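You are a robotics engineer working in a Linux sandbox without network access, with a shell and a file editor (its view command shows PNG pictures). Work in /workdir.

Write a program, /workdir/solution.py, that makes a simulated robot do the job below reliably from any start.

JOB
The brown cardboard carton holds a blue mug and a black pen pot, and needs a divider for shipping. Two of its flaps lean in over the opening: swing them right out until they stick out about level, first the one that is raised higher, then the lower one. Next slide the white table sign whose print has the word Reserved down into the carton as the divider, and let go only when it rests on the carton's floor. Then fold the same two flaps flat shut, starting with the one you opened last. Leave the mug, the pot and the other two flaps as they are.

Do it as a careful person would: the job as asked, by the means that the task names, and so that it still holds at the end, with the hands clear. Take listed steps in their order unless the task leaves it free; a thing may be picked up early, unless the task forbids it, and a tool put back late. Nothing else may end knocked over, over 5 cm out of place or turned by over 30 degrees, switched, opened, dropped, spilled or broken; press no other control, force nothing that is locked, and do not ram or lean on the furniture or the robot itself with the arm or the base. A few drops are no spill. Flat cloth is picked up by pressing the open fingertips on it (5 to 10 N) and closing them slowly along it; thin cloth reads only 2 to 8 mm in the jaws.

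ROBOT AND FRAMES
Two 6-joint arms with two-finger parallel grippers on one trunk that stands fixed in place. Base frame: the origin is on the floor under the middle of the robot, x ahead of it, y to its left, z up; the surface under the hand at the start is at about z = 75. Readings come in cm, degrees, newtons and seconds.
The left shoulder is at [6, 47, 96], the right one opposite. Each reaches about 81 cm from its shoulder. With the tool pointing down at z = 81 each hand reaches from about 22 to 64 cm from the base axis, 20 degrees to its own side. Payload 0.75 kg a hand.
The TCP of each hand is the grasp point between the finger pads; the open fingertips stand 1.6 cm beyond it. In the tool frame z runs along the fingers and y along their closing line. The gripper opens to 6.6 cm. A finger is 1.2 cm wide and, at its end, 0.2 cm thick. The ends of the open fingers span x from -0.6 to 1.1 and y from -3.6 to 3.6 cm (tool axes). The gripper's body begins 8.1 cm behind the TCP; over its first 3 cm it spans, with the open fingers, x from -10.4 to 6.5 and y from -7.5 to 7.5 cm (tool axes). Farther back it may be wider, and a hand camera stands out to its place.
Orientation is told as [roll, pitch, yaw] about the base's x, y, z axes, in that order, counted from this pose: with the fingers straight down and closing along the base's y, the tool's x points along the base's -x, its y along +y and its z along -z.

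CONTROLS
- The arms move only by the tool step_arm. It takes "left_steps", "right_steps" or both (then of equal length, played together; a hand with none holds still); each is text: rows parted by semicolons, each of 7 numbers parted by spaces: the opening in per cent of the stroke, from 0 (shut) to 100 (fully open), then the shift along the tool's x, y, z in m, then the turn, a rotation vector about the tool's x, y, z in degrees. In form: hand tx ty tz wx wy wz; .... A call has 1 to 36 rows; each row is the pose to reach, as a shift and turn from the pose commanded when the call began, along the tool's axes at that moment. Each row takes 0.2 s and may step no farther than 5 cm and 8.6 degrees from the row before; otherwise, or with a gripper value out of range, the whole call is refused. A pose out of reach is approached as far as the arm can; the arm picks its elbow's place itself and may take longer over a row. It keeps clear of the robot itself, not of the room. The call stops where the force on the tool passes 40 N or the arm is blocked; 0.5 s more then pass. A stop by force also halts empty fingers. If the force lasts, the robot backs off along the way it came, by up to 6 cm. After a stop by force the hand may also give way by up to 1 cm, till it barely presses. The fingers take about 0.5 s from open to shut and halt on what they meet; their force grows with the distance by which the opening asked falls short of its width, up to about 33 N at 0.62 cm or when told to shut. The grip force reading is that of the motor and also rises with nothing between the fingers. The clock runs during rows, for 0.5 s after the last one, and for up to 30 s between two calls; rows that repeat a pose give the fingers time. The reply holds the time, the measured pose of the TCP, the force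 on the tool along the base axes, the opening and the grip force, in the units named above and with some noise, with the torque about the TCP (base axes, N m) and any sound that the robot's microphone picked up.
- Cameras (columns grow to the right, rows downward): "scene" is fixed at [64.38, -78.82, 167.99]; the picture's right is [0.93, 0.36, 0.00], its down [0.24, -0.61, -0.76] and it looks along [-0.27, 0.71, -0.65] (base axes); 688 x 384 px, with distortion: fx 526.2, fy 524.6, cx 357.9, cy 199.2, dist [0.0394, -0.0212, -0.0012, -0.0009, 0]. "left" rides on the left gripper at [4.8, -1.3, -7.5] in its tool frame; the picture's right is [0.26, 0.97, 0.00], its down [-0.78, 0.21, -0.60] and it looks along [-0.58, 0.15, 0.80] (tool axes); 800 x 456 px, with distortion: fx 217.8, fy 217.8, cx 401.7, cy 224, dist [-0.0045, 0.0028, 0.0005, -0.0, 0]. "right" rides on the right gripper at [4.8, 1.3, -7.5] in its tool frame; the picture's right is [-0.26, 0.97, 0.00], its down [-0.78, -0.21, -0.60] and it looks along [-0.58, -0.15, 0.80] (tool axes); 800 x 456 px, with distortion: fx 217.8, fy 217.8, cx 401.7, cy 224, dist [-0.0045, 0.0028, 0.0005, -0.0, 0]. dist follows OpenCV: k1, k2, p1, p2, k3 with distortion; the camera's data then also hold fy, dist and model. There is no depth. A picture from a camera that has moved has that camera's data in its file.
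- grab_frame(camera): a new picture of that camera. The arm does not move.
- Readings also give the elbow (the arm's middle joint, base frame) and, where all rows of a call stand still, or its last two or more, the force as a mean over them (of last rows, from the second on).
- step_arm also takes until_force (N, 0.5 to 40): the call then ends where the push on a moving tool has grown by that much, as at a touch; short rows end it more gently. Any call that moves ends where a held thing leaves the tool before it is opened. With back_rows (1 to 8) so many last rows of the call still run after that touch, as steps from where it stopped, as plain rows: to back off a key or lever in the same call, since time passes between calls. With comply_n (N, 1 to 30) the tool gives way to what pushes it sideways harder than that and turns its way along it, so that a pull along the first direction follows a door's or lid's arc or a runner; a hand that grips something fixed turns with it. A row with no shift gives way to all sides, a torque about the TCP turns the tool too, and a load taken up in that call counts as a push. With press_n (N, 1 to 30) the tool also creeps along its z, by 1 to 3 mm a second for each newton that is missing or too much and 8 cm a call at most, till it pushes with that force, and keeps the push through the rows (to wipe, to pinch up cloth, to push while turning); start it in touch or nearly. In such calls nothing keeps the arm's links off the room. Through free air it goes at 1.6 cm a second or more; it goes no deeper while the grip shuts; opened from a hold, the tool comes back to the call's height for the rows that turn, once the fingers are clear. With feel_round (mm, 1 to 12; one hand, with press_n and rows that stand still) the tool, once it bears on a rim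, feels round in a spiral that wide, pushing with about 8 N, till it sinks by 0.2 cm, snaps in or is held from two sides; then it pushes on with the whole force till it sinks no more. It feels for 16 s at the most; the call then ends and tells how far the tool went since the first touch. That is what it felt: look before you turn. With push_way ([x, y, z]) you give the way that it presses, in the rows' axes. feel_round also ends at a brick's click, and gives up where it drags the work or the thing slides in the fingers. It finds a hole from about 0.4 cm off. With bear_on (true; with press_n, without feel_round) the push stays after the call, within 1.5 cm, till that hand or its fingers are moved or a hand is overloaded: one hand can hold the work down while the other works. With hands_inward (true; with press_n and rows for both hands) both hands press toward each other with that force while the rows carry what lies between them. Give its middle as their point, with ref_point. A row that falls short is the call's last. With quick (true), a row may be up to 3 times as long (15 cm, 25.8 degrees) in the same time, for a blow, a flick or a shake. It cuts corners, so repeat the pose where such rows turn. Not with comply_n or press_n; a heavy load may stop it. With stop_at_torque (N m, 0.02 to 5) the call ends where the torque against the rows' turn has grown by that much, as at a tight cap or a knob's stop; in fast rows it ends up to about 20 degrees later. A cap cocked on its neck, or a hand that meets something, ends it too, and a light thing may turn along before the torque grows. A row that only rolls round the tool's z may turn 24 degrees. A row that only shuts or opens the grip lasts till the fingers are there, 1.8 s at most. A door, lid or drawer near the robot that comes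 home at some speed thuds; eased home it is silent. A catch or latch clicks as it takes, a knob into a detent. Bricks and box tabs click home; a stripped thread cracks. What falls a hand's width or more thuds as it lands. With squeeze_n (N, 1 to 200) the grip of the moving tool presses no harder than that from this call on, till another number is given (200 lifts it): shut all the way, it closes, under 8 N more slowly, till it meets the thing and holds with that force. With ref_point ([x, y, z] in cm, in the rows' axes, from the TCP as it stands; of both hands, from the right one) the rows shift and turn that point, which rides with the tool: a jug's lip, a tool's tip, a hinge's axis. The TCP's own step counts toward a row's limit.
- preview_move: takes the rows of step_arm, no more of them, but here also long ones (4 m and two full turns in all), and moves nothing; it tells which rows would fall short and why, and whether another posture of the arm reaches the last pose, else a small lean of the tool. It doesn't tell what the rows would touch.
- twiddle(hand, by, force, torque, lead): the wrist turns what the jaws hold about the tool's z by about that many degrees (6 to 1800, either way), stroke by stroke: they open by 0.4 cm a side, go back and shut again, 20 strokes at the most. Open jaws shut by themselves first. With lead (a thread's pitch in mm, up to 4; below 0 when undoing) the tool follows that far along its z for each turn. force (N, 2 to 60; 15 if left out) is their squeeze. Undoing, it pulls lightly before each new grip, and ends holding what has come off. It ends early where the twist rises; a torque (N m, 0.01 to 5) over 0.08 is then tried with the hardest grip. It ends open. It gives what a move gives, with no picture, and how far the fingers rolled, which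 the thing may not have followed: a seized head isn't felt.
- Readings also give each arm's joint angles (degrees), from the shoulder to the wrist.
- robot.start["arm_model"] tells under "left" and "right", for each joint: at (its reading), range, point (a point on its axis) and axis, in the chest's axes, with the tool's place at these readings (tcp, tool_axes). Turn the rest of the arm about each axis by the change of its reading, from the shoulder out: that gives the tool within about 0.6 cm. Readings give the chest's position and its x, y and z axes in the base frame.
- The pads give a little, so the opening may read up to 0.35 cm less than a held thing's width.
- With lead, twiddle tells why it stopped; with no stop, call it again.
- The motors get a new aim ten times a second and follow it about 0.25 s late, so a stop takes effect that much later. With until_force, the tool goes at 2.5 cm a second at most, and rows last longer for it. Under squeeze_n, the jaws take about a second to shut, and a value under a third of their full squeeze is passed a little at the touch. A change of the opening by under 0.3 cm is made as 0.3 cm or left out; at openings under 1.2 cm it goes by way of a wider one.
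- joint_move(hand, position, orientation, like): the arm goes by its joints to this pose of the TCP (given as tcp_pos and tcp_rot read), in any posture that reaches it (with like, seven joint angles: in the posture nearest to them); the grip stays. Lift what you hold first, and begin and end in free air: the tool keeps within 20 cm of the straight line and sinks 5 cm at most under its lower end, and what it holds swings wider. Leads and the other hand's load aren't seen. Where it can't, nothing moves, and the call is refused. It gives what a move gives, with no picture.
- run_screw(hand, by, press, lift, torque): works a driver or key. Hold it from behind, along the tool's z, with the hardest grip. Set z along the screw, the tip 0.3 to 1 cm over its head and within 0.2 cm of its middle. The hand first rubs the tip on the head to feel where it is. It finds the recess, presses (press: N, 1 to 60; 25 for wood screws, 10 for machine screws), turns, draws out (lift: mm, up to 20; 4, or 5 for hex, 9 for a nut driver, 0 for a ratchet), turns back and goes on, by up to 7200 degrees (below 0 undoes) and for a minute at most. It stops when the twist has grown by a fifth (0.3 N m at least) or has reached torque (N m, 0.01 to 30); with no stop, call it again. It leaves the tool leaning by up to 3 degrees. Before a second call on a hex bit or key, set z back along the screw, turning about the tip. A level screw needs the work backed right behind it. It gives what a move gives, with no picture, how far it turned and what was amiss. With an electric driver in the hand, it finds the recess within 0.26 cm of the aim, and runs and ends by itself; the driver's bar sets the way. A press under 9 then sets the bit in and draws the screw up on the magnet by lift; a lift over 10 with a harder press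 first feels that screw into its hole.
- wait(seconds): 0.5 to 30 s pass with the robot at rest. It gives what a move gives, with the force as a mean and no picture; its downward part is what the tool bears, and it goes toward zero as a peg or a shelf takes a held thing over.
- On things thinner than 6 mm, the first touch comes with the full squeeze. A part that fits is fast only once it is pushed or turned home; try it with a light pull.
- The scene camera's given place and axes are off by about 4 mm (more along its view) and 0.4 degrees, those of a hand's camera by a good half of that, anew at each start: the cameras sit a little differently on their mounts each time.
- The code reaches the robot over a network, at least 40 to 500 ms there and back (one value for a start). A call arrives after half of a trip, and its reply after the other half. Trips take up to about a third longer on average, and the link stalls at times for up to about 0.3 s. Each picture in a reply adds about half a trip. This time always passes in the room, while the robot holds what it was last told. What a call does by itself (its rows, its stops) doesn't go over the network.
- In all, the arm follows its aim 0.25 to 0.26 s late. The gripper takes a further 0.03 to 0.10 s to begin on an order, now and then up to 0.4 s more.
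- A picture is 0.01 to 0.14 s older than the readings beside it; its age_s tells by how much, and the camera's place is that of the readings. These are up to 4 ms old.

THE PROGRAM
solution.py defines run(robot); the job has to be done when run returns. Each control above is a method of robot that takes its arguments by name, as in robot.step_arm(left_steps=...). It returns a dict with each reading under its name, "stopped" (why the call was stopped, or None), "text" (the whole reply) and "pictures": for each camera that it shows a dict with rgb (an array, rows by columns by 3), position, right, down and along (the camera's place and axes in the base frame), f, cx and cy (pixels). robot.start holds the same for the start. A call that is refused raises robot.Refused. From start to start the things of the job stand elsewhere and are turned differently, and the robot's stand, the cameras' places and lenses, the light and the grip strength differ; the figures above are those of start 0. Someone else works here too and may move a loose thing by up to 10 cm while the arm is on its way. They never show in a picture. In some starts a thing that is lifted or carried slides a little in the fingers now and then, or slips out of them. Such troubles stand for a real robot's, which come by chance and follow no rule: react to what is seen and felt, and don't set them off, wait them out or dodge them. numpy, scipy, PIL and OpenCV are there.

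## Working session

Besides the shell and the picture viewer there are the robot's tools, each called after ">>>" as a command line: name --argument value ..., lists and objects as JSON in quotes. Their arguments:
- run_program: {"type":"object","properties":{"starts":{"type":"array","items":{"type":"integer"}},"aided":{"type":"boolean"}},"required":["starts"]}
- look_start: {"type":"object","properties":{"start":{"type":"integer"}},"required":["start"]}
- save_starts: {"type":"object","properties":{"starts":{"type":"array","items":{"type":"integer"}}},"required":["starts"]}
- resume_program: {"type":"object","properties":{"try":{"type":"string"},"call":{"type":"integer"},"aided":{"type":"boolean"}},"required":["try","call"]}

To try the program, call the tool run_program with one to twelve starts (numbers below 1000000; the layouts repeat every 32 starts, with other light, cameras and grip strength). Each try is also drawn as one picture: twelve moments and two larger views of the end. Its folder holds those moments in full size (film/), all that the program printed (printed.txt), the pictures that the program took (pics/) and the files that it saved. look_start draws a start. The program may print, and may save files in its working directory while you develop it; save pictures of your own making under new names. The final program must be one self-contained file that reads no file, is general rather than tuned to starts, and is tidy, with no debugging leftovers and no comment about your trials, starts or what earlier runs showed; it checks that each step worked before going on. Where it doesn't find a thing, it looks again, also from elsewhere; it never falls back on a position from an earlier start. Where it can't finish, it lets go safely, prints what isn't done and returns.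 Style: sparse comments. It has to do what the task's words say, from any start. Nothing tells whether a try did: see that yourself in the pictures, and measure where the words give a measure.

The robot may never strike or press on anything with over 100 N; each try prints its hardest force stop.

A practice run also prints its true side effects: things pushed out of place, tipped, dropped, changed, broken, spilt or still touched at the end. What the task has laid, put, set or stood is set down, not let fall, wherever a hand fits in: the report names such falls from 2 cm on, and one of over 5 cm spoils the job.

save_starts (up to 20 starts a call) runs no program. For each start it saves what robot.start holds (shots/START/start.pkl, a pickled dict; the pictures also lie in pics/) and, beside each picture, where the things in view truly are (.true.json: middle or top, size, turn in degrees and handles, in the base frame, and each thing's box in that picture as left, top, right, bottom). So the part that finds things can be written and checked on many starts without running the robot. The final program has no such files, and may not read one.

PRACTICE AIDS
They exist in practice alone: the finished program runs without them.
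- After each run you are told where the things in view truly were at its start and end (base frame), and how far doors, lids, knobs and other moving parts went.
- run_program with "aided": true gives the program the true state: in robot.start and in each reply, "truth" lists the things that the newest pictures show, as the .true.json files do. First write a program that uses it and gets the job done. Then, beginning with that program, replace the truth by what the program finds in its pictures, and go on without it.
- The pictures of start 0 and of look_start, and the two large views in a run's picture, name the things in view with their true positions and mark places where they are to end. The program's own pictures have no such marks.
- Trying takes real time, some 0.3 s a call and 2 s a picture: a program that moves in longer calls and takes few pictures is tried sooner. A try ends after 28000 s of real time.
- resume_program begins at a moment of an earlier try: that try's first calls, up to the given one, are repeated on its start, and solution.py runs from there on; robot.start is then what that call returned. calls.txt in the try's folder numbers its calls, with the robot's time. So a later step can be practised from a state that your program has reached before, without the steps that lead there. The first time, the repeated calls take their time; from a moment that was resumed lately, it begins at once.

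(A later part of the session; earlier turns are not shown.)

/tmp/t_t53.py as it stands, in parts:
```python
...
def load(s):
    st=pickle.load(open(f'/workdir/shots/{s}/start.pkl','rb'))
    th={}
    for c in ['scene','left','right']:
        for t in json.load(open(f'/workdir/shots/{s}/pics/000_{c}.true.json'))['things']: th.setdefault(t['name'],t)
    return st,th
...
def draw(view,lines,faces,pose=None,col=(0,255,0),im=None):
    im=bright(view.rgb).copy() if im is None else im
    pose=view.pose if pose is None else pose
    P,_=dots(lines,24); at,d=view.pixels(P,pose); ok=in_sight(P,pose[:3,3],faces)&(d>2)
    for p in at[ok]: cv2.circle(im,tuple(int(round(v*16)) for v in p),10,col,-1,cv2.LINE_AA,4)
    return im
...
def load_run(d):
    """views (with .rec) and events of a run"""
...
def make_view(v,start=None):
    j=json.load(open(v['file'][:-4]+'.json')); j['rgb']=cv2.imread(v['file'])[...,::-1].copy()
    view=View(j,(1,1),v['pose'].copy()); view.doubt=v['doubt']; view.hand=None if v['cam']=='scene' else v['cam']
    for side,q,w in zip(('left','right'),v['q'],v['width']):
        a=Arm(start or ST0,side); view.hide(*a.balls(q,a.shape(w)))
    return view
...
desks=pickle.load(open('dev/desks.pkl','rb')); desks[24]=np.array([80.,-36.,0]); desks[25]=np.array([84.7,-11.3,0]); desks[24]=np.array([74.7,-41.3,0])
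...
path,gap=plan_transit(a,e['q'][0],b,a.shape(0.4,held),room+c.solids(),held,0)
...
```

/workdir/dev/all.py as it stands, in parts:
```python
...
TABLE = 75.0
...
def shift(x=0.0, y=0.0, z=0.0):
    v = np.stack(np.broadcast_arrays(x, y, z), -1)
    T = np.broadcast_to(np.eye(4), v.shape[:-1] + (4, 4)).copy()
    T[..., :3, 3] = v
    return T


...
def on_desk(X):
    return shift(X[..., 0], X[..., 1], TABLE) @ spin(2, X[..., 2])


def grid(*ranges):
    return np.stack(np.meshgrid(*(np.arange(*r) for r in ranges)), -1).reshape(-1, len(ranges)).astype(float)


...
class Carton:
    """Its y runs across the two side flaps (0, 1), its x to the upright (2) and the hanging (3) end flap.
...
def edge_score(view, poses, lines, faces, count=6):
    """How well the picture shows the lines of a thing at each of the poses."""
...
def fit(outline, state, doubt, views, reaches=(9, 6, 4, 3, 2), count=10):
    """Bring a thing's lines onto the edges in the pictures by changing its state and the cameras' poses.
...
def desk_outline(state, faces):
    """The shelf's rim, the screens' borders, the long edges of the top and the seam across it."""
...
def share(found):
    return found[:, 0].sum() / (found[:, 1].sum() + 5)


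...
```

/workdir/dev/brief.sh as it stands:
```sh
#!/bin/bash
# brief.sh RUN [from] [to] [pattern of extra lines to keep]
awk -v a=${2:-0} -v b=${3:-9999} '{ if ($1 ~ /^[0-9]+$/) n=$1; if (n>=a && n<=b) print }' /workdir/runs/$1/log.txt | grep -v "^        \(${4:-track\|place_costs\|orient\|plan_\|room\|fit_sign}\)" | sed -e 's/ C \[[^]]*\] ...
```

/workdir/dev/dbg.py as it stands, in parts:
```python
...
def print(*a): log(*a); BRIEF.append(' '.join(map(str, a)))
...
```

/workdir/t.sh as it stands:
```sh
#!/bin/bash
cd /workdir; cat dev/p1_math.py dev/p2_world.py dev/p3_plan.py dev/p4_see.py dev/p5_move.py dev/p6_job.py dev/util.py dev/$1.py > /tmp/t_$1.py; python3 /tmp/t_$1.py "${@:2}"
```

>>> run_program --starts '[109,115,116,117,118,119]' --aided true

```text
start 109: the program ran to its end; ended at 763 s after 265 calls; force stops 0; side effects: none; picture: runs/027_start109/film.png
truly, at the start (base frame, cm): carton near flap middle [59.5, -21.1, 94.0], turned to -35.1 degrees (shut -90.0, open 104.0); carton far flap middle [41.6, -15.3, 91.9], turned to -60.2 degrees (shut -90.0, open 72.0); table sign middle [39.9, 30.5, 80.4], turned -17.0 degrees; carton wall flap middle [54.1, -4.1, 96.6], turned to 3.0 degrees (shut -90.0, open 3.0); carton room flap middle [43.6, -36.1, 85.0], turned to 128.2 degrees (shut -90.0, open 128.0); mug middle [44.9, -26.4, 80.1], turned 162.0 degrees; open carton middle [49.6, -17.9, 82.0], turned 72.0 degrees; pen pot middle [52.6, -8.9, 80.3], turned 72.0 degrees
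truly, at the end (base frame, cm): carton near flap middle [55.7, -20.1, 88.5], turned to -90.0 degrees (shut -90.0, open 104.0); carton far flap middle [41.3, -15.8, 88.5], turned to -90.0 degrees (shut -90.0, open 72.0); table sign middle [48.3, -17.7, 80.8], turned -17.0 degrees; carton room flap middle [43.0, -36.2, 84.9], turned to 129.5 degrees (shut -90.0, open 128.0); place card middle [25.0, -51.2, 75.1], turned -85.0 degrees
truly, parts that move: carton near flap turns from -90 (shut) to 104 (open) degrees: -35.1 at the start, -90 to 99.3 on the way, -90 at the end; carton far flap turns from -90 (shut) to 72 (open) degrees: -60.2 at the start, -90 to 98.7 on the way, -90 at the end; carton wall flap turns from -90 (shut) to 3 (open) degrees: 3 at the start, 3 to 3.1 on the way, 3.1 at the end; carton room flap turns from -90 (shut) to 128 (open) degrees: 128.2 at the start, 128.2 to 129.5 on the way, 129.5 at the end; back leaf of the table 9 card turns from 0 (shut) to 180 (open) degrees: -0 at the start, -0 to -0 on the way, -0 at the end; left cable flap turns from 0 (shut) to 100 (open) degrees: -0 at the start, -0 to -0 on the way, -0 at the end; right cable flap turns from 0 (shut) to 100 (open) degrees: -0 at the start, -0 to -0 on the way, -0 at the end
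slide | f0>79 | f0>79 | slide | f0>100 | f1>100 | pick | hand_over | set_down | f1>2 | f1>-90 | f0>-90 | slide | 265 calls 763 s, 352 MB, cpu 271 s

start 115: the program ran to its end; ended at 528 s after 180 calls; force stops 0; side effects: none; picture: runs/027_start115/film.png
truly, at the start (base frame, cm): carton near flap middle [64.8, -17.2, 94.0], turned to -35.1 degrees (shut -90.0, open 104.0); carton far flap middle [54.0, -1.8, 91.9], turned to -60.2 degrees (shut -90.0, open 72.0); table sign middle [43.7, 23.8, 80.4], turned 109.0 degrees; carton room flap middle [43.1, -19.8, 85.0], turned to 128.2 degrees (shut -90.0, open 128.0); mug middle [50.0, -12.7, 80.1], turned 125.0 degrees; open carton middle [58.8, -8.7, 82.0], turned 35.0 degrees; carton wall flap middle [70.7, -0.3, 96.6], turned to 3.0 degrees (shut -90.0, open 3.0)
truly, at the end (base frame, cm): carton near flap middle [63.1, -14.8, 88.5], turned to -90.0 degrees (shut -90.0, open 104.0); carton far flap middle [54.9, -2.2, 88.5], turned to -90.0 degrees (shut -90.0, open 72.0); table sign middle [60.0, -10.0, 80.8], turned 119.0 degrees; place card middle [30.0, -56.3, 75.1], turned -85.0 degrees
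truly, parts that move: carton near flap turns from -90 (shut) to 104 (open) degrees: -35.1 at the start, -90 to 100 on the way, -90 at the end; carton far flap turns from -90 (shut) to 72 (open) degrees: -60.2 at the start, -90 to 98 on the way, -90 at the end; carton room flap turns from -90 (shut) to 128 (open) degrees: 128.2 at the start, 128.2 to 129.3 on the way, 129.3 at the end; carton wall flap turns from -90 (shut) to 3 (open) degrees: 3 at the start, 3 to 3.1 on the way, 3.1 at the end; right cable flap turns from 0 (shut) to 100 (open) degrees: -0 at the start, -0 to -0 on the way, -0 at the end
slide | f0>98 | f1>97 | pick | set_down | f1>-89 | f0>-89 | slide | 180 calls 528 s, 333 MB, cpu 156 s

start 116: the program ran to its end; ended at 667 s after 203 calls; force stops 0; side effects: none; picture: runs/027_start116/film.png
truly, at the start (base frame, cm): carton near flap middle [62.0, -19.1, 94.0], turned to -35.1 degrees (shut -90.0, open 104.0); carton far flap middle [44.3, -13.0, 91.9], turned to -60.2 degrees (shut -90.0, open 72.0); table sign middle [37.2, 17.6, 80.4], turned 71.0 degrees; carton room flap middle [45.9, -33.8, 85.0], turned to 128.2 degrees (shut -90.0, open 128.0); carton wall flap middle [57.0, -2.0, 96.6], turned to 3.0 degrees (shut -90.0, open 3.0); mug middle [47.4, -24.1, 80.1], turned 161.0 degrees; open carton middle [52.2, -15.7, 82.0], turned 71.0 degrees
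truly, at the end (base frame, cm): carton near flap middle [58.2, -17.9, 88.5], turned to -90.0 degrees (shut -90.0, open 104.0); carton far flap middle [44.2, -12.5, 88.5], turned to -90.0 degrees (shut -90.0, open 72.0); table sign middle [50.4, -14.9, 80.8], turned 159.0 degrees; carton room flap middle [44.3, -33.1, 84.9], turned to 129.3 degrees (shut -90.0, open 128.0); place card middle [25.0, -59.9, 75.1], turned -85.0 degrees
truly, parts that move: carton near flap turns from -90 (shut) to 104 (open) degrees: -35.1 at the start, -90 to 100.1 on the way, -90 at the end; carton far flap turns from -90 (shut) to 72 (open) degrees: -60.2 at the start, -90 to 96.1 on the way, -90 at the end; carton room flap turns from -90 (shut) to 128 (open) degrees: 128.2 at the start, 128.2 to 129.3 on the way, 129.3 at the end; carton wall flap turns from -90 (shut) to 3 (open) degrees: 3 at the start, 3 to 3.1 on the way, 3.1 at the end; back leaf of the table 9 card turns from 0 (shut) to 180 (open) degrees: -0 at the start, -0 to -0 on the way, -0 at the end
slide | f0>98 | f1>97 | pick | hand_over | set_down | f1>5 | f1>-91 | f0>-90 | slide | 203 calls 666 s, 334 MB, cpu 205 s

start 117: the program ran to its end; ended at 455 s after 150 calls; force stops 0; side effects: none; picture: runs/027_start117/film.png
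truly, at the start (base frame, cm): carton near flap middle [28.1, 4.0, 94.0], turned to -35.1 degrees (shut -90.0, open 104.0); carton far flap middle [44.6, -4.9, 91.9], turned to -60.2 degrees (shut -90.0, open 72.0); table sign middle [40.9, 53.9, 80.4], turned 20.0 degrees; carton wall flap middle [30.3, -13.7, 96.6], turned to 3.0 degrees (shut -90.0, open 3.0); carton room flap middle [46.3, 16.0, 85.0], turned to 128.2 degrees (shut -90.0, open 128.0); open carton middle [37.2, -0.9, 82.0], turned -118.0 degrees; mug middle [43.3, 6.6, 80.1], turned -28.0 degrees; place card middle [30.0, -51.6, 75.1], turned -92.0 degrees; pen pot middle [32.7, -9.3, 80.3], turned -118.0 degrees; place card middle [30.0, -34.6, 75.1], turned -85.0 degrees; wet wipes pack middle [79.3, -40.5, 92.6]
truly, at the end (base frame, cm): carton near flap middle [30.6, 2.6, 88.5], turned to -90.0 degrees (shut -90.0, open 104.0); carton far flap middle [43.8, -4.5, 88.5], turned to -90.0 degrees (shut -90.0, open 72.0); table sign middle [36.3, -1.1, 80.8], turned -28.0 degrees; place card middle [30.0, -51.6, 75.1], turned -92.0 degrees; carton wall flap middle [30.3, -13.7, 96.6], turned to 3.1 degrees (shut -90.0, open 3.0)
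truly, parts that move: carton near flap turns from -90 (shut) to 104 (open) degrees: -35.1 at the start, -90 to 96.3 on the way, -90 at the end; carton far flap turns from -90 (shut) to 72 (open) degrees: -60.2 at the start, -90 to 98.5 on the way, -90 at the end; carton wall flap turns from -90 (shut) to 3 (open) degrees: 3 at the start, 3 to 3.1 on the way, 3.1 at the end; carton room flap turns from -90 (shut) to 128 (open) degrees: 128.2 at the start, 128.2 to 128.9 on the way, 128.9 at the end; back leaf of the table 8 card turns from 0 (shut) to 180 (open) degrees: -0 at the start, -0 to -0 on the way, -0 at the end; right cable flap turns from 0 (shut) to 100 (open) degrees: -0 at the start, -0 to -0 on the way, -0 at the end
f0>95 | f1>98 | pick | set_down | f1>-65 | f1>-89 | f0>-90 | 150 calls 455 s, 340 MB, cpu 134 s

start 118: the program ran to its end; ended at 578 s after 186 calls; force stops 0; side effects: none; picture: runs/027_start118/film.png
truly, at the start (base frame, cm): carton near flap middle [37.5, -13.4, 94.0], turned to -35.1 degrees (shut -90.0, open 104.0); carton far flap middle [55.9, -17.3, 91.9], turned to -60.2 degrees (shut -90.0, open 72.0); table sign middle [32.6, 19.3, 80.4], turned 67.0 degrees; carton wall flap middle [44.7, -29.8, 96.6], turned to 3.0 degrees (shut -90.0, open 3.0); carton room flap middle [51.7, 3.2, 85.0], turned to 128.2 degrees (shut -90.0, open 128.0); pen pot middle [45.7, -24.9, 80.3], turned -102.0 degrees; mug middle [51.4, -6.7, 80.1], turned -12.0 degrees; open carton middle [47.7, -15.6, 82.0], turned -102.0 degrees; place card middle [30.0, -53.6, 75.1], turned -85.0 degrees
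truly, at the end (base frame, cm): carton near flap middle [40.4, -14.0, 88.5], turned to -90.0 degrees (shut -90.0, open 104.0); carton far flap middle [55.1, -17.2, 88.5], turned to -90.0 degrees (shut -90.0, open 72.0); table sign middle [48.9, -15.7, 80.8], turned -7.0 degrees; carton wall flap middle [44.7, -29.8, 96.6], turned to 3.1 degrees (shut -90.0, open 3.0); place card middle [30.0, -53.6, 75.1], turned -85.0 degrees
truly, parts that move: carton near flap turns from -90 (shut) to 104 (open) degrees: -35.1 at the start, -90 to 97.4 on the way, -90 at the end; carton far flap turns from -90 (shut) to 72 (open) degrees: -60.2 at the start, -90 to 98.6 on the way, -90 at the end; carton wall flap turns from -90 (shut) to 3 (open) degrees: 3 at the start, 3 to 3.1 on the way, 3.1 at the end; carton room flap turns from -90 (shut) to 128 (open) degrees: 128.2 at the start, 128.2 to 129 on the way, 129 at the end; back leaf of the table 8 card turns from 0 (shut) to 180 (open) degrees: -0 at the start, -0 to -0 on the way, -0 at the end
f0>96 | f1>72 | f1>98 | pick | set_down | f1>34 | f1>8 | f1>-89 | f0>-89 | 186 calls 578 s, 353 MB, cpu 227 s

start 119: the program ran to its end; ended at 396 s after 138 calls; force stops 0; side effects: none; picture: runs/027_start119/film.png
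truly, at the start (base frame, cm): carton near flap middle [52.9, -10.8, 94.0], turned to -35.1 degrees (shut -90.0, open 104.0); carton far flap middle [52.9, 8.0, 91.9], turned to -60.2 degrees (shut -90.0, open 72.0); table sign middle [43.4, 32.7, 80.4], turned 152.0 degrees; carton room flap middle [33.7, -0.5, 85.0], turned to 128.2 degrees (shut -90.0, open 128.0); ink pad middle [41.4, -77.0, 75.6], turned -90.0 degrees; rubber stamp middle [48.0, -62.0, 78.9], turned -90.0 degrees; ink pad lid middle [48.9, -77.0, 75.5], turned to 178.0 degrees (shut 0.0, open 178.0); place card middle [40.0, -56.5, 75.1], turned -92.0 degrees; mug middle [43.4, 1.4, 80.1], turned 90.0 degrees; blue pen cap middle [35.0, -93.1, 75.6], turned -110.0 degrees; pen middle [40.4, -95.1, 75.5], turned -110.0 degrees; open carton middle [52.9, -0.4, 82.0], turned 0.0 degrees; carton wall flap middle [67.4, -0.3, 96.6], turned to 3.0 degrees (shut -90.0, open 3.0); black marker pen cap middle [43.7, -100.9, 76.0], turned 100.0 degrees; place card middle [40.0, -39.5, 75.1], turned -85.0 degrees; marker pen middle [48.9, -100.0, 75.9], turned 100.0 degrees
truly, at the end (base frame, cm): carton near flap middle [52.9, -7.9, 88.5], turned to -90.0 degrees (shut -90.0, open 104.0); carton far flap middle [52.9, 7.1, 88.5], turned to -90.0 degrees (shut -90.0, open 72.0); table sign middle [52.2, -1.0, 80.8], turned 90.0 degrees
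truly, parts that move: carton near flap turns from -90 (shut) to 104 (open) degrees: -35.1 at the start, -90 to 95.3 on the way, -90 at the end; carton far flap turns from -90 (shut) to 72 (open) degrees: -60.2 at the start, -90 to 96.1 on the way, -90 at the end; carton room flap turns from -90 (shut) to 128 (open) degrees: 128.2 at the start, 128.2 to 128.8 on the way, 128.8 at the end; ink pad lid turns from 0 (shut) to 178 (open) degrees: 178 at the start, 178 to 178 on the way, 178 at the end; carton wall flap turns from -90 (shut) to 3 (open) degrees: 3 at the start, 3 to 3.1 on the way, 3.1 at the end; back leaf of the table 9 card turns from 0 (shut) to 180 (open) degrees: -0 at the start, -0 to -0 on the way, -0 at the end; left cable flap turns from 0 (shut) to 100 (open) degrees: -0 at the start, -0 to -0 on the way, -0 at the end
f0>95 | f1>95 | pick | set_down | f1>-89 | f0>-89 | 138 calls 396 s, 357 MB, cpu 125 s
```

>>> run_program --starts '[121,122,123,124,126,127]' --aided true

```text
start 121: the program ran to its end; ended at 400 s after 140 calls; force stops 0; side effects: none; picture: runs/028_start121/film.png
truly, at the start (base frame, cm): carton near flap middle [34.3, -1.7, 94.0], turned to -35.1 degrees (shut -90.0, open 104.0); carton far flap middle [52.9, 0.6, 91.9], turned to -60.2 degrees (shut -90.0, open 72.0); table sign middle [43.2, 38.0, 80.4], turned 79.0 degrees; carton wall flap middle [46.4, -14.8, 96.6], turned to 3.0 degrees (shut -90.0, open 3.0); carton room flap middle [42.3, 18.6, 85.0], turned to 128.2 degrees (shut -90.0, open 128.0); pen pot middle [45.8, -9.8, 80.3], turned -83.0 degrees; open carton middle [44.6, -0.4, 82.0], turned -83.0 degrees; mug middle [45.2, 9.2, 80.1], turned 7.0 degrees
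truly, at the end (base frame, cm): carton near flap middle [37.2, -1.3, 88.5], turned to -90.0 degrees (shut -90.0, open 104.0); carton far flap middle [52.0, 0.5, 88.5], turned to -90.0 degrees (shut -90.0, open 72.0); table sign middle [45.9, -0.7, 80.8], turned 10.0 degrees; place card middle [35.0, -58.4, 75.1], turned -92.0 degrees; place card middle [35.0, -41.4, 75.1], turned -85.0 degrees
truly, parts that move: carton near flap turns from -90 (shut) to 104 (open) degrees: -35.1 at the start, -90 to 99.2 on the way, -90 at the end; carton far flap turns from -90 (shut) to 72 (open) degrees: -60.2 at the start, -90 to 97.1 on the way, -90 at the end; carton wall flap turns from -90 (shut) to 3 (open) degrees: 3 at the start, 3 to 3.1 on the way, 3.1 at the end; carton room flap turns from -90 (shut) to 128 (open) degrees: 128.2 at the start, 128.2 to 128.9 on the way, 128.9 at the end
f0>99 | f1>98 | pick | set_down | f1>-90 | f0>-90 | 140 calls 400 s, 357 MB, cpu 125 s

start 122: the program ran to its end; ended at 576 s after 194 calls; force stops 0; side effects: none; picture: runs/028_start122/film.png
truly, at the start (base frame, cm): carton near flap middle [56.7, -19.1, 94.0], turned to -35.1 degrees (shut -90.0, open 104.0); carton far flap middle [39.5, -11.7, 91.9], turned to -60.2 degrees (shut -90.0, open 72.0); table sign middle [34.7, 28.4, 80.4], turned 28.0 degrees; carton room flap middle [39.6, -32.6, 85.0], turned to 128.2 degrees (shut -90.0, open 128.0); carton wall flap middle [53.0, -1.7, 96.6], turned to 3.0 degrees (shut -90.0, open 3.0); mug middle [41.8, -23.0, 80.1], turned 157.0 degrees; open carton middle [47.2, -15.0, 82.0], turned 67.0 degrees; pen pot middle [51.0, -6.3, 80.3], turned 67.0 degrees; place card middle [30.0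, -45.8, 75.1], turned -85.0 degrees
truly, at the end (base frame, cm): carton near flap middle [53.5, -17.8, 88.5], turned to -90.0 degrees (shut -90.0, open 104.0); carton far flap middle [39.8, -11.7, 88.5], turned to -90.0 degrees (shut -90.0, open 72.0); table sign middle [45.8, -14.3, 80.8], turned -23.0 degrees; carton room flap middle [38.9, -32.2, 84.9], turned to 129.2 degrees (shut -90.0, open 128.0); place card middle [30.0, -45.8, 75.1], turned -85.0 degrees; place card middle [30.0, -62.8, 75.1], turned -92.0 degrees
truly, parts that move: carton near flap turns from -90 (shut) to 104 (open) degrees: -35.1 at the start, -90 to 96.6 on the way, -90 at the end; carton far flap turns from -90 (shut) to 72 (open) degrees: -60.2 at the start, -90 to 99.3 on the way, -90 at the end; carton room flap turns from -90 (shut) to 128 (open) degrees: 128.2 at the start, 128.2 to 129.2 on the way, 129.2 at the end; carton wall flap turns from -90 (shut) to 3 (open) degrees: 3 at the start, 3 to 3.1 on the way, 3.1 at the end; back leaf of the table 9 card turns from 0 (shut) to 180 (open) degrees: -0 at the start, -0 to -0 on the way, -0 at the end; back leaf of the table 8 card turns from 0 (shut) to 180 (open) degrees: -0 at the start, -0 to -0 on the way, -0 at the end; left cable flap turns from 0 (shut) to 100 (open) degrees: -0 at the start, -0 to -0 on the way, -0 at the end
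slide | f0>96 | f1>100 | pick | hand_over | set_down | f1>5 | f1>-90 | f0>-89 | slide | 194 calls 576 s, 333 MB, cpu 189 s

start 123: the program ran to its end; ended at 578 s after 201 calls; force stops 0; side effects: none; picture: runs/028_start123/film.png
truly, at the start (base frame, cm): carton near flap middle [64.0, -24.6, 94.0], turned to -35.1 degrees (shut -90.0, open 104.0); carton far flap middle [53.2, -9.2, 91.9], turned to -60.2 degrees (shut -90.0, open 72.0); table sign middle [54.4, 27.5, 80.4], turned 7.0 degrees; carton room flap middle [42.3, -27.1, 85.0], turned to 128.2 degrees (shut -90.0, open 128.0); mug middle [49.2, -20.1, 80.1], turned 125.0 degrees; open carton middle [58.0, -16.1, 82.0], turned 35.0 degrees; carton wall flap middle [69.9, -7.7, 96.6], turned to 3.0 degrees (shut -90.0, open 3.0); place card middle [30.4, -54.0, 75.1], turned -85.0 degrees; back leaf of the table 9 card middle [30.4, -54.0, 75.0], turned to -0.0 degrees (shut 0.0, open 180.0); pen pot middle [65.8, -10.6, 80.3], turned 35.0 degrees
truly, at the end (base frame, cm): carton near flap middle [62.4, -22.3, 88.5], turned to -90.0 degrees (shut -90.0, open 104.0); carton far flap middle [54.0, -9.9, 88.5], turned to -90.0 degrees (shut -90.0, open 72.0); table sign middle [58.2, -16.4, 80.8], turned 131.0 degrees; place card middle [30.4, -54.0, 75.1], turned -85.0 degrees; carton room flap middle [42.3, -26.8, 84.9], turned to 129.1 degrees (shut -90.0, open 128.0)
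truly, parts that move: carton near flap turns from -90 (shut) to 104 (open) degrees: -35.1 at the start, -90 to 96.2 on the way, -90 at the end; carton far flap turns from -90 (shut) to 72 (open) degrees: -60.2 at the start, -90 to 97.7 on the way, -90 at the end; carton room flap turns from -90 (shut) to 128 (open) degrees: 128.2 at the start, 128.2 to 129.1 on the way, 129.1 at the end; carton wall flap turns from -90 (shut) to 3 (open) degrees: 3 at the start, 2.9 to 3.1 on the way, 2.9 at the end; back leaf of the table 9 card turns from 0 (shut) to 180 (open) degrees: -0 at the start, -0 to -0 on the way, -0 at the end; right cable flap turns from 0 (shut) to 100 (open) degrees: -0 at the start, -0 to -0 on the way, -0 at the end
slide | slide | f0>97 | f1>98 | pick | Setback: the sign does not show under the hand. | pick | hand_over | set_down | f1>-90 | f0>-90 | slide | 201 calls 578 s, 357 MB, cpu 169 s

start 124: the program ran to its end; ended at 445 s after 156 calls; force stops 0; side effects: none; picture: runs/028_start124/film.png
truly, at the start (base frame, cm): carton near flap middle [48.3, 12.3, 94.0], turned to -35.1 degrees (shut -90.0, open 104.0); carton far flap middle [52.7, -6.0, 91.9], turned to -60.2 degrees (shut -90.0, open 72.0); table sign middle [34.7, 36.5, 80.4], turned -43.0 degrees; carton wall flap middle [36.6, -1.2, 96.6], turned to 3.0 degrees (shut -90.0, open 3.0); pen pot middle [41.5, 0.0, 80.3], turned -166.0 degrees; open carton middle [50.7, 2.2, 82.0], turned -166.0 degrees
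truly, at the end (base frame, cm): carton near flap middle [49.0, 9.5, 88.5], turned to -90.0 degrees (shut -90.0, open 104.0); carton far flap middle [52.5, -5.1, 88.5], turned to -90.0 degrees (shut -90.0, open 72.0); table sign middle [50.9, 2.4, 80.8], turned -76.0 degrees; place card middle [30.0, -48.2, 75.1], turned -85.0 degrees
truly, parts that move: carton near flap turns from -90 (shut) to 104 (open) degrees: -35.1 at the start, -90 to 98.4 on the way, -90 at the end; carton far flap turns from -90 (shut) to 72 (open) degrees: -60.2 at the start, -90 to 97.8 on the way, -90 at the end; carton wall flap turns from -90 (shut) to 3 (open) degrees: 3 at the start, 3 to 3.1 on the way, 3.1 at the end; carton room flap turns from -90 (shut) to 128 (open) degrees: 128.2 at the start, 128.2 to 128.8 on the way, 128.8 at the end; right cable flap turns from 0 (shut) to 100 (open) degrees: -0 at the start, -0 to -0 on the way, -0 at the end; back leaf of the table 9 card turns from 0 (shut) to 180 (open) degrees: -0 at the start, -0 to -0 on the way, -0 at the end
f0>97 | f1>24 | f1>97 | pick | set_down | f1>-89 | f0>-89 | 156 calls 445 s, 333 MB, cpu 161 s

start 126: the program ran to its end; ended at 705 s after 232 calls; force stops 0; side effects: none; picture: runs/028_start126/film.png
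truly, at the start (base frame, cm): carton near flap middle [34.6, -27.0, 94.0], turned to -35.1 degrees (shut -90.0, open 104.0); carton far flap middle [53.2, -29.6, 91.9], turned to -60.2 degrees (shut -90.0, open 72.0); table sign middle [49.6, 14.4, 80.4], turned 31.0 degrees; carton wall flap middle [42.9, -42.8, 96.6], turned to 3.0 degrees (shut -90.0, open 3.0); pen pot middle [43.6, -37.8, 80.3], turned -98.0 degrees
truly, at the end (base frame, cm): carton near flap middle [37.8, -27.7, 88.5], turned to -90.0 degrees (shut -90.0, open 104.0); carton far flap middle [52.6, -29.8, 88.6], turned to -89.4 degrees (shut -90.0, open 72.0); table sign middle [45.1, -28.2, 80.8], turned 172.0 degrees; carton wall flap middle [43.2, -43.2, 96.6], turned to 3.1 degrees (shut -90.0, open 3.0); place card middle [30.0, -57.5, 75.1], turned -85.0 degrees; pen pot middle [43.9, -38.2, 80.3], turned -98.0 degrees
truly, parts that move: carton near flap turns from -90 (shut) to 104 (open) degrees: -35.1 at the start, -90 to 94.3 on the way, -90 at the end; carton far flap turns from -90 (shut) to 72 (open) degrees: -60.2 at the start, -89.4 to 92 on the way, -89.4 at the end; carton wall flap turns from -90 (shut) to 3 (open) degrees: 3 at the start, 3 to 3.1 on the way, 3.1 at the end; carton room flap turns from -90 (shut) to 128 (open) degrees: 128.2 at the start, 128.2 to 129.1 on the way, 129.1 at the end
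slide | f0>43 | slide | f0>93 | f1>91 | pick | hand_over | set_down | f1>31 | f1>-89 | f0>-65 | f0>-90 | slide | 232 calls 705 s, 333 MB, cpu 207 s

start 127: the program ran to its end; ended at 489 s after 158 calls; force stops 0; side effects: none; picture: runs/028_start127/film.png
truly, at the start (base frame, cm): carton near flap middle [50.4, -27.4, 94.0], turned to -35.1 degrees (shut -90.0, open 104.0); carton far flap middle [61.1, -12.0, 91.9], turned to -60.2 degrees (shut -90.0, open 72.0); table sign middle [53.1, 29.9, 80.4], turned 101.0 degrees; carton room flap middle [40.6, -7.9, 85.0], turned to 128.2 degrees (shut -90.0, open 128.0); mug middle [49.5, -12.0, 80.1], turned 55.0 degrees; carton wall flap middle [68.2, -27.2, 96.6], turned to 3.0 degrees (shut -90.0, open 3.0); open carton middle [56.3, -18.9, 82.0], turned -35.0 degrees
truly, at the end (base frame, cm): carton near flap middle [52.0, -25.0, 88.5], turned to -90.0 degrees (shut -90.0, open 104.0); carton far flap middle [60.6, -12.7, 88.5], turned to -90.0 degrees (shut -90.0, open 72.0); table sign middle [57.8, -18.6, 80.8], turned 54.0 degrees; place card middle [35.0, -58.3, 75.1], turned -85.0 degrees
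truly, parts that move: carton near flap turns from -90 (shut) to 104 (open) degrees: -35.1 at the start, -90 to 95.6 on the way, -90 at the end; carton far flap turns from -90 (shut) to 72 (open) degrees: -60.2 at the start, -90 to 98.4 on the way, -90 at the end; carton room flap turns from -90 (shut) to 128 (open) degrees: 128.2 at the start, 128.2 to 128.9 on the way, 128.9 at the end; carton wall flap turns from -90 (shut) to 3 (open) degrees: 3 at the start, 3 to 3.1 on the way, 3.1 at the end; back leaf of the table 9 card turns from 0 (shut) to 180 (open) degrees: -0 at the start, -0 to -0 on the way, -0 at the end; right cable flap turns from 0 (shut) to 100 (open) degrees: -0 at the start, -0 to -0 on the way, -0 at the end
f0>96 | f1>98 | pick | hand_over | set_down | f1>-90 | f0>-89 | 158 calls 489 s, 356 MB, cpu 138 s
```

```bash
cd /workdir && dev/brief.sh 027_start109 20 125 'track\|place_costs\|orient\|fit_sign' | sed 's/ dS.*//' | grep -v 'see_carton\|word_m' | cut -c1-150; python3 -c "
import pickle,numpy as np; print(pickle.load(open('dev/desks.pkl','rb'))[13])"; grep -h ' desk' runs/02[2-8]*/log.txt | awk '{gsub(/[\[\]]/,""); x=$2-74.7; y=$3+41.3; printf "(%.1f %.1f) ", x-5*int(x/5+100.5)+500, y-5*int(y/5+100.5)+500}'
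```

```text
  30   95s calibrate()  dC [0.8 0.7 0.6] true [-35.1, -60.2, 3.0, 128.2]
     offsets [array([-0.7, -0.2, -0. , -0.6,  0.9, -0.5]), array([-0. , -0.3, -0.5,  1.8, -2.5, -2.4])] scene [ 0.7 -0.4  0.2 -0.3  0.2 -0.4] 7
  36  108s find_desk()  dC [0.8 0.7 0.6] true [-35.1, -60.2, 3.0, 128.2]
     desk [ 77.8 -31. ]
  40  122s inspect_sign(1,)  dC [0.8 0.7 0.6] true [-35.1, -60.2, 3.0, 128.2]
  40  122s find_sign()  dC [0.8 0.7 0.6] true [-35.1, -60.2, 3.0, 128.2]
        plan_swing cost 0.7 right finger 0 to 65
        plan_swing cost 0.7 left finger 0 to 65
        plan_slide cost 1.2 right move [0.  9.8]
        plan_slide cost 1.1 right move [0.  9.8]
        room_needed [0.  9.8]
        plan_slide cost 1.2 right move [0.  9.8]
  53  178s slide(6,) True dC [0.9 0.6 0.2] true [-35.3, -61.1, 3.0, 128.4]
        plan_swing cost 0.8 right finger 0 to 65
        plan_swing cost 0.7 left finger 0 to 65
        room_needed [0. 0.]
        plan_swing cost 0.1 right finger 0 to 95
  78  239s stroke(0, 95)  dC [0.9 0.7 0.4] true [79.7, -61.2, 3.0, 128.5]
        plan_swing cost 0.9 right finger 0 to 65
        plan_swing cost 0.7 left finger 0 to 65
        room_needed [0. 0.]
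        plan_swing cost 0.0 right finger 0 to 95
 103  307s stroke(0, 95)  dC [0.8 0.8 0.7] true [79.6, -61.3, 3.0, 128.6]
        plan_swing cost 0.8 right finger 0 to 65
        plan_swing cost 0.7 left finger 1 to 65
        plan_slide cost 1.0 right move [0.  2.2]
        plan_slide cost 1.0 right move [0.  2.2]
        room_needed [0.  2.2]
        plan_slide cost 1.0 right move [0.  2.2]
 123  376s slide() True dC [0.7 0.7 0.5] true [79.7, -61.6, 3.0, 128.7]
        plan_swing cost 0.8 right finger 0 to 65
        plan_swing cost 0.6 left finger 1 to 65
        room_needed [0. 0.]
        plan_swing cost 0.0 right finger 0 to 95
[ 74.80252511 -32.39971638   0.1059927 ]
(0.5 0.5) (0.1 -0.4) (0.9 0.6) (0.6 0.0) (0.4 -0.4) (-0.2 -0.6) (1.2 -0.7) (0.7 0.4) (1.1 -0.8) (0.2 -0.5) (-0.6 -0.2) (-0.3 -0.4) (0.6 -0.6) (-0.4 0.9) (0.3 -1.2) (-0.1 -0.3) (-0.3 0.5) (-0.2 -0.3) (-0.5 -1.6) (-0.2 -0.3) (0.1 -0.4) (-0.1 -1.1) (-0.7 0.0) (0.3 -0.9) (-1.9 0.3) (0.7 0.8) (0.7 -0.4) (0.3 0.0) (-0.2 -0.8) (-0.1 -0.5) (-0.4 -0.3) (0.3 0.2) (0.1 -0.3) (0.4 -0.6) (-0.3 0.4) (-1.3 0.0) 
```

```bash
cd /workdir && cat > dev/t54.py <<'E'
V,E=load_run('027_start109')
e=[e for e in E if e['name']=='find_desk'][0]; c=Carton(*e['carton'])
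vs=[v for v in V if v['n']<=36]; print([(v['n'],v['cam']) for v in vs])
ims=[]
sc=[v for v in V if v['cam']=='scene' and v['n']>36][0]
for v in [sc]+vs[-2:]:
    w=make_view(v); lines,_,faces=desk_outline([*e['desk'][:2,3],0],c.faces()); im=draw(w,lines,faces,col=(0,0,255))
    lines,_,faces=desk_outline([74.7+.8,-31.3+.5,0],c.faces()); im=draw(w,lines,faces,im=im)
    ims.append(cv2.resize(im,(800,456)))
ims.append(0*ims[0])
cv2.imwrite('/tmp/m.png',np.vstack([np.hstack(ims[:2]),np.hstack(ims[2:])]))
E
./t.sh t54
```

```text
[(6, 'scene'), (7, 'scene'), (10, 'right'), (13, 'right'), (16, 'right'), (19, 'scene'), (22, 'left'), (25, 'left'), (28, 'left'), (30, 'scene'), (33, 'right'), (36, 'right')]
```

View /tmp/m.png

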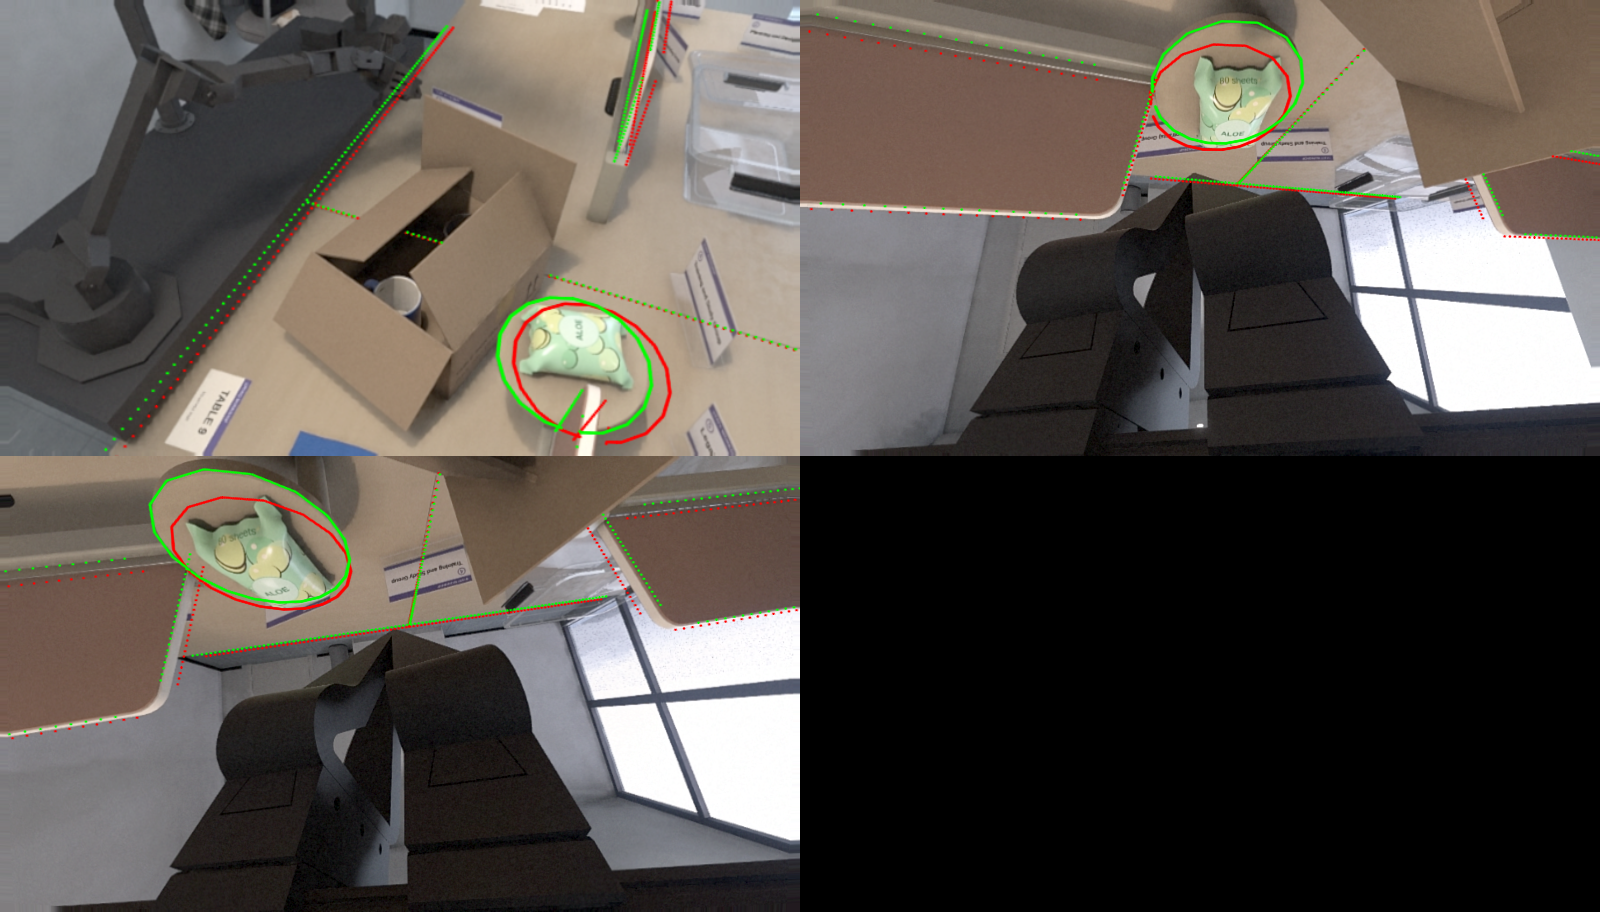

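```bash
cd /workdir && cat > dev/t55.py <<'E'
import re
for d in sorted(glob.glob('runs/02[2-8]*')):
    run=os.path.basename(d)
    if run.startswith('023'): continue
    V,E=load_run(run); s=int(run.split('start')[1])
    e=[e for e in E if e['name']=='find_desk'][0]; n0=[e for e in E if e['name']=='calibrate'][0]['n']; c=Carton(*e['carton'])
    close=[make_view(v) for v in V if n0<v['n']<=e['n']]
    if not close: continue
    sc=make_view(V[1]); sc.pose=e['scene']; sc.doubt=np.repeat([0.35,0.7],3)
    t=e['truth']; a,b=np.array(t['carton near flap']['pivot']),np.array(t['carton far flap']['pivot']); dC=c.state[:2]-((a+b)/2)[:2]
    true=desks[s%32][:2]+dC; out=[]
    for dx in (-3,0,3):
        st,_,_,f=fit(lambda x: desk_outline(x,c.faces()),np.r_[e['desk'][:2,3]+[dx,0],0],np.array([2,2,0.3]),[sc]+close,(6,4,3,2))
        out.append('%s %3.0f'%(st[:2]-true,f[:,0].sum()))
    def rim(x):
        l,dk,fc=desk_outline(x,c.faces()); return l[12:30],dk[12:30],fc
    X=grid((-4,4.1,0.4),(-4,4.1,0.4),(0,1))+[*e['desk'][:2,3],0]; l,_,fc=desk_outline([0,0,0],[])
    best=X[sum(edge_score(v,on_desk(X)@shift(z=-TABLE),l[12:30],fc) for v in [sc]+close).argmax()]
    st,_,_,f=fit(rim,best,np.array([2,2,0.3]),[sc]+close,(6,4,3,2))
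    print(run[4:],e['desk'][:2,3]-true,'|',' | '.join(out),'| rim',best[:2]-true,st[:2]-true,'%.2f'%share(f),flush=True)
E
OMP_NUM_THREADS=1 ./t.sh t55
```

```text
start13 [ 0. -0.] | [-3.  -0.3] 137 | [-0.4  0.3] 275 | [ 3.1 -0.2] 146 | rim [-0.8  0.4] [-0.7  0.3] 0.77
start77 [0.2 0.3] | [-3.  -0.1] 157 | [0.1 0.2] 268 | [ 2.5 -0.2] 217 | rim [0.2 0.3] [0.3 0.3] 0.81
start88 [ 0.2 -0.1] | [-2.9  0. ] 194 | [ 0.2 -0.3] 283 | [ 3.  -0.4] 221 | rim [ 0.2 -0.1] [ 0.4 -0.2] 0.80
start91 [-0.1  0.2] | [-3.7  0.2] 168 | [-0.2  0.4] 307 | [2.4 0.5] 210 | rim [-0.1 -0.6] [-0.  -0.3] 0.76
start101 [ 0.5 -0.1] | [-3.  -0.3] 150 | [ 0.5 -0.2] 268 | [ 3.  -0.8] 188 | rim [ 0.5 -0.1] [ 0.7 -0.1] 0.79
start97 [0.  0.4] | [-3.3  0.5] 169 | [0.  0.5] 291 | [3.4 0.4] 189 | rim [0. 0.] [0.3 0.3] 0.77
start98 [-0.2 -0.1] | [-3.2 -0.5] 155 | [-0.2 -0.1] 262 | [ 2.7 -0.4] 164 | rim [-0.2 -0.1] [-0. -0.] 0.77
start102 [ 0.  -0.1] | [-3.3  0.1] 176 | [-0.  -0.1] 271 | [ 2.7 -0. ] 224 | rim [ 0.  -0.1] [ 0.2 -0.2] 0.76
start103 [-0.4  0.7] | [-3.3  0.4] 128 | [-0.4  0.8] 249 | [2.6 0.4] 183 | rim [0.  0.7] [0.1 0.7] 0.80
start104 [ 0.6 -0.8] | [-1.6 -0.9] 195 | [ 1.2 -1. ] 228 | [ 3.2 -1.3] 129 | rim [-0.6  0. ] [-0.7 -0.1] 0.77
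start106 [-0.1 -0.4] | [-3.2 -0.3] 129 | [-0.1 -0.5] 267 | [ 2.5 -0.6] 199 | rim [0.3 0. ] [ 0.2 -0.2] 0.81
start107 [-0.2 -0. ] | [-3.1  0. ] 196 | [-0.3 -0. ] 289 | [ 2.5 -0.6] 186 | rim [-0.6 -0. ] [-0.3 -0.1] 0.76
start108 [ 0.2 -1. ] | [-2.7 -1.3] 171 | [ 0.4 -1.2] 204 | [ 3.6 -1. ] 124 | rim [-0.6 -0.6] [-0.4 -0.4] 0.82
start110 [-0.3 -0.5] | [-3.5 -0.3] 162 | [-0.2 -0.4] 257 | [ 2.5 -0.7] 195 | rim [-0.3 -0.5] [ 0.  -0.5] 0.81
start112 [-0.2 -0.6] | [-3.2 -1.1] 170 | [-0.2 -0.6] 264 | [ 2.6 -1.1] 183 | rim [-0.2 -1. ] [ 0.  -0.9] 0.80
start113 [-0.3  0.1] | [-3.7 -0.1] 170 | [-0.3  0.1] 300 | [ 2.2 -0.2] 187 | rim [-0.3 -0.3] [-0.1 -0.1] 0.77
start109 [ 2.3 -0.4] | [-0.7 -0.2] 217 | [ 2.3 -0.7] 219 | [ 5.  -0.6] 114 | rim [-0.1 -0. ] [ 0.2 -0. ] 0.81
start115 [-0.   0.3] | [-3.3  0.1] 139 | [-0.1  0.2] 257 | [2.8 0.1] 177 | rim [-0.   0.3] [0.1 0.3] 0.80
start116 [ 1.1 -0.6] | [-1.7 -0.3] 212 | [ 1.1 -0.6] 232 | [ 4.6 -0.6] 164 | rim [-0.5  0.2] [-0.4  0.1] 0.84
start118 [-0.1 -0.2] | [-3.6 -0.3] 173 | [-0.1 -0.2] 281 | [ 3.2 -0.5] 153 | rim [-0.5 -0.2] [-0.1 -0.3] 0.78
start119 [-0.4 -0. ] | [-3.6  0.3] 121 | [-0.4 -0.1] 251 | [ 2.4 -0.1] 160 | rim [-0.4 -0. ] [-0.4  0.2] 0.78
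start121 [ 0.  -0.1] | [-3.  -0.1] 144 | [ 0.  -0.1] 238 | [ 2.7 -0.5] 112 | rim [-0.4 -0.1] [-0.  -0.1] 0.81
start122 [-0.2  0.1] | [-3.3  0.3] 177 | [-0.2  0.1] 278 | [3.  0.2] 144 | rim [-0.2  0.1] [-0.   0.2] 0.75
start123 [-0.4  0. ] | [-3.6  0.2] 153 | [-0.5  0.1] 262 | [ 2.2 -0.2] 209 | rim [-0.4  0. ] [-0.4  0. ] 0.75
start126 [-0.1  5.1] | [-3.7  4.8] 183 | [-0.4  5.2] 289 | [2.8 4.7] 171 | rim [-0.1  5.1] [-0.2  5.2] 0.76
start127 [-0.6  5.5] | [-3.7  5.3] 127 | [-0.6  5.6] 256 | [1.9 5.7] 218 | rim [-0.6  5.5] [-0.3  5.5] 0.81
```

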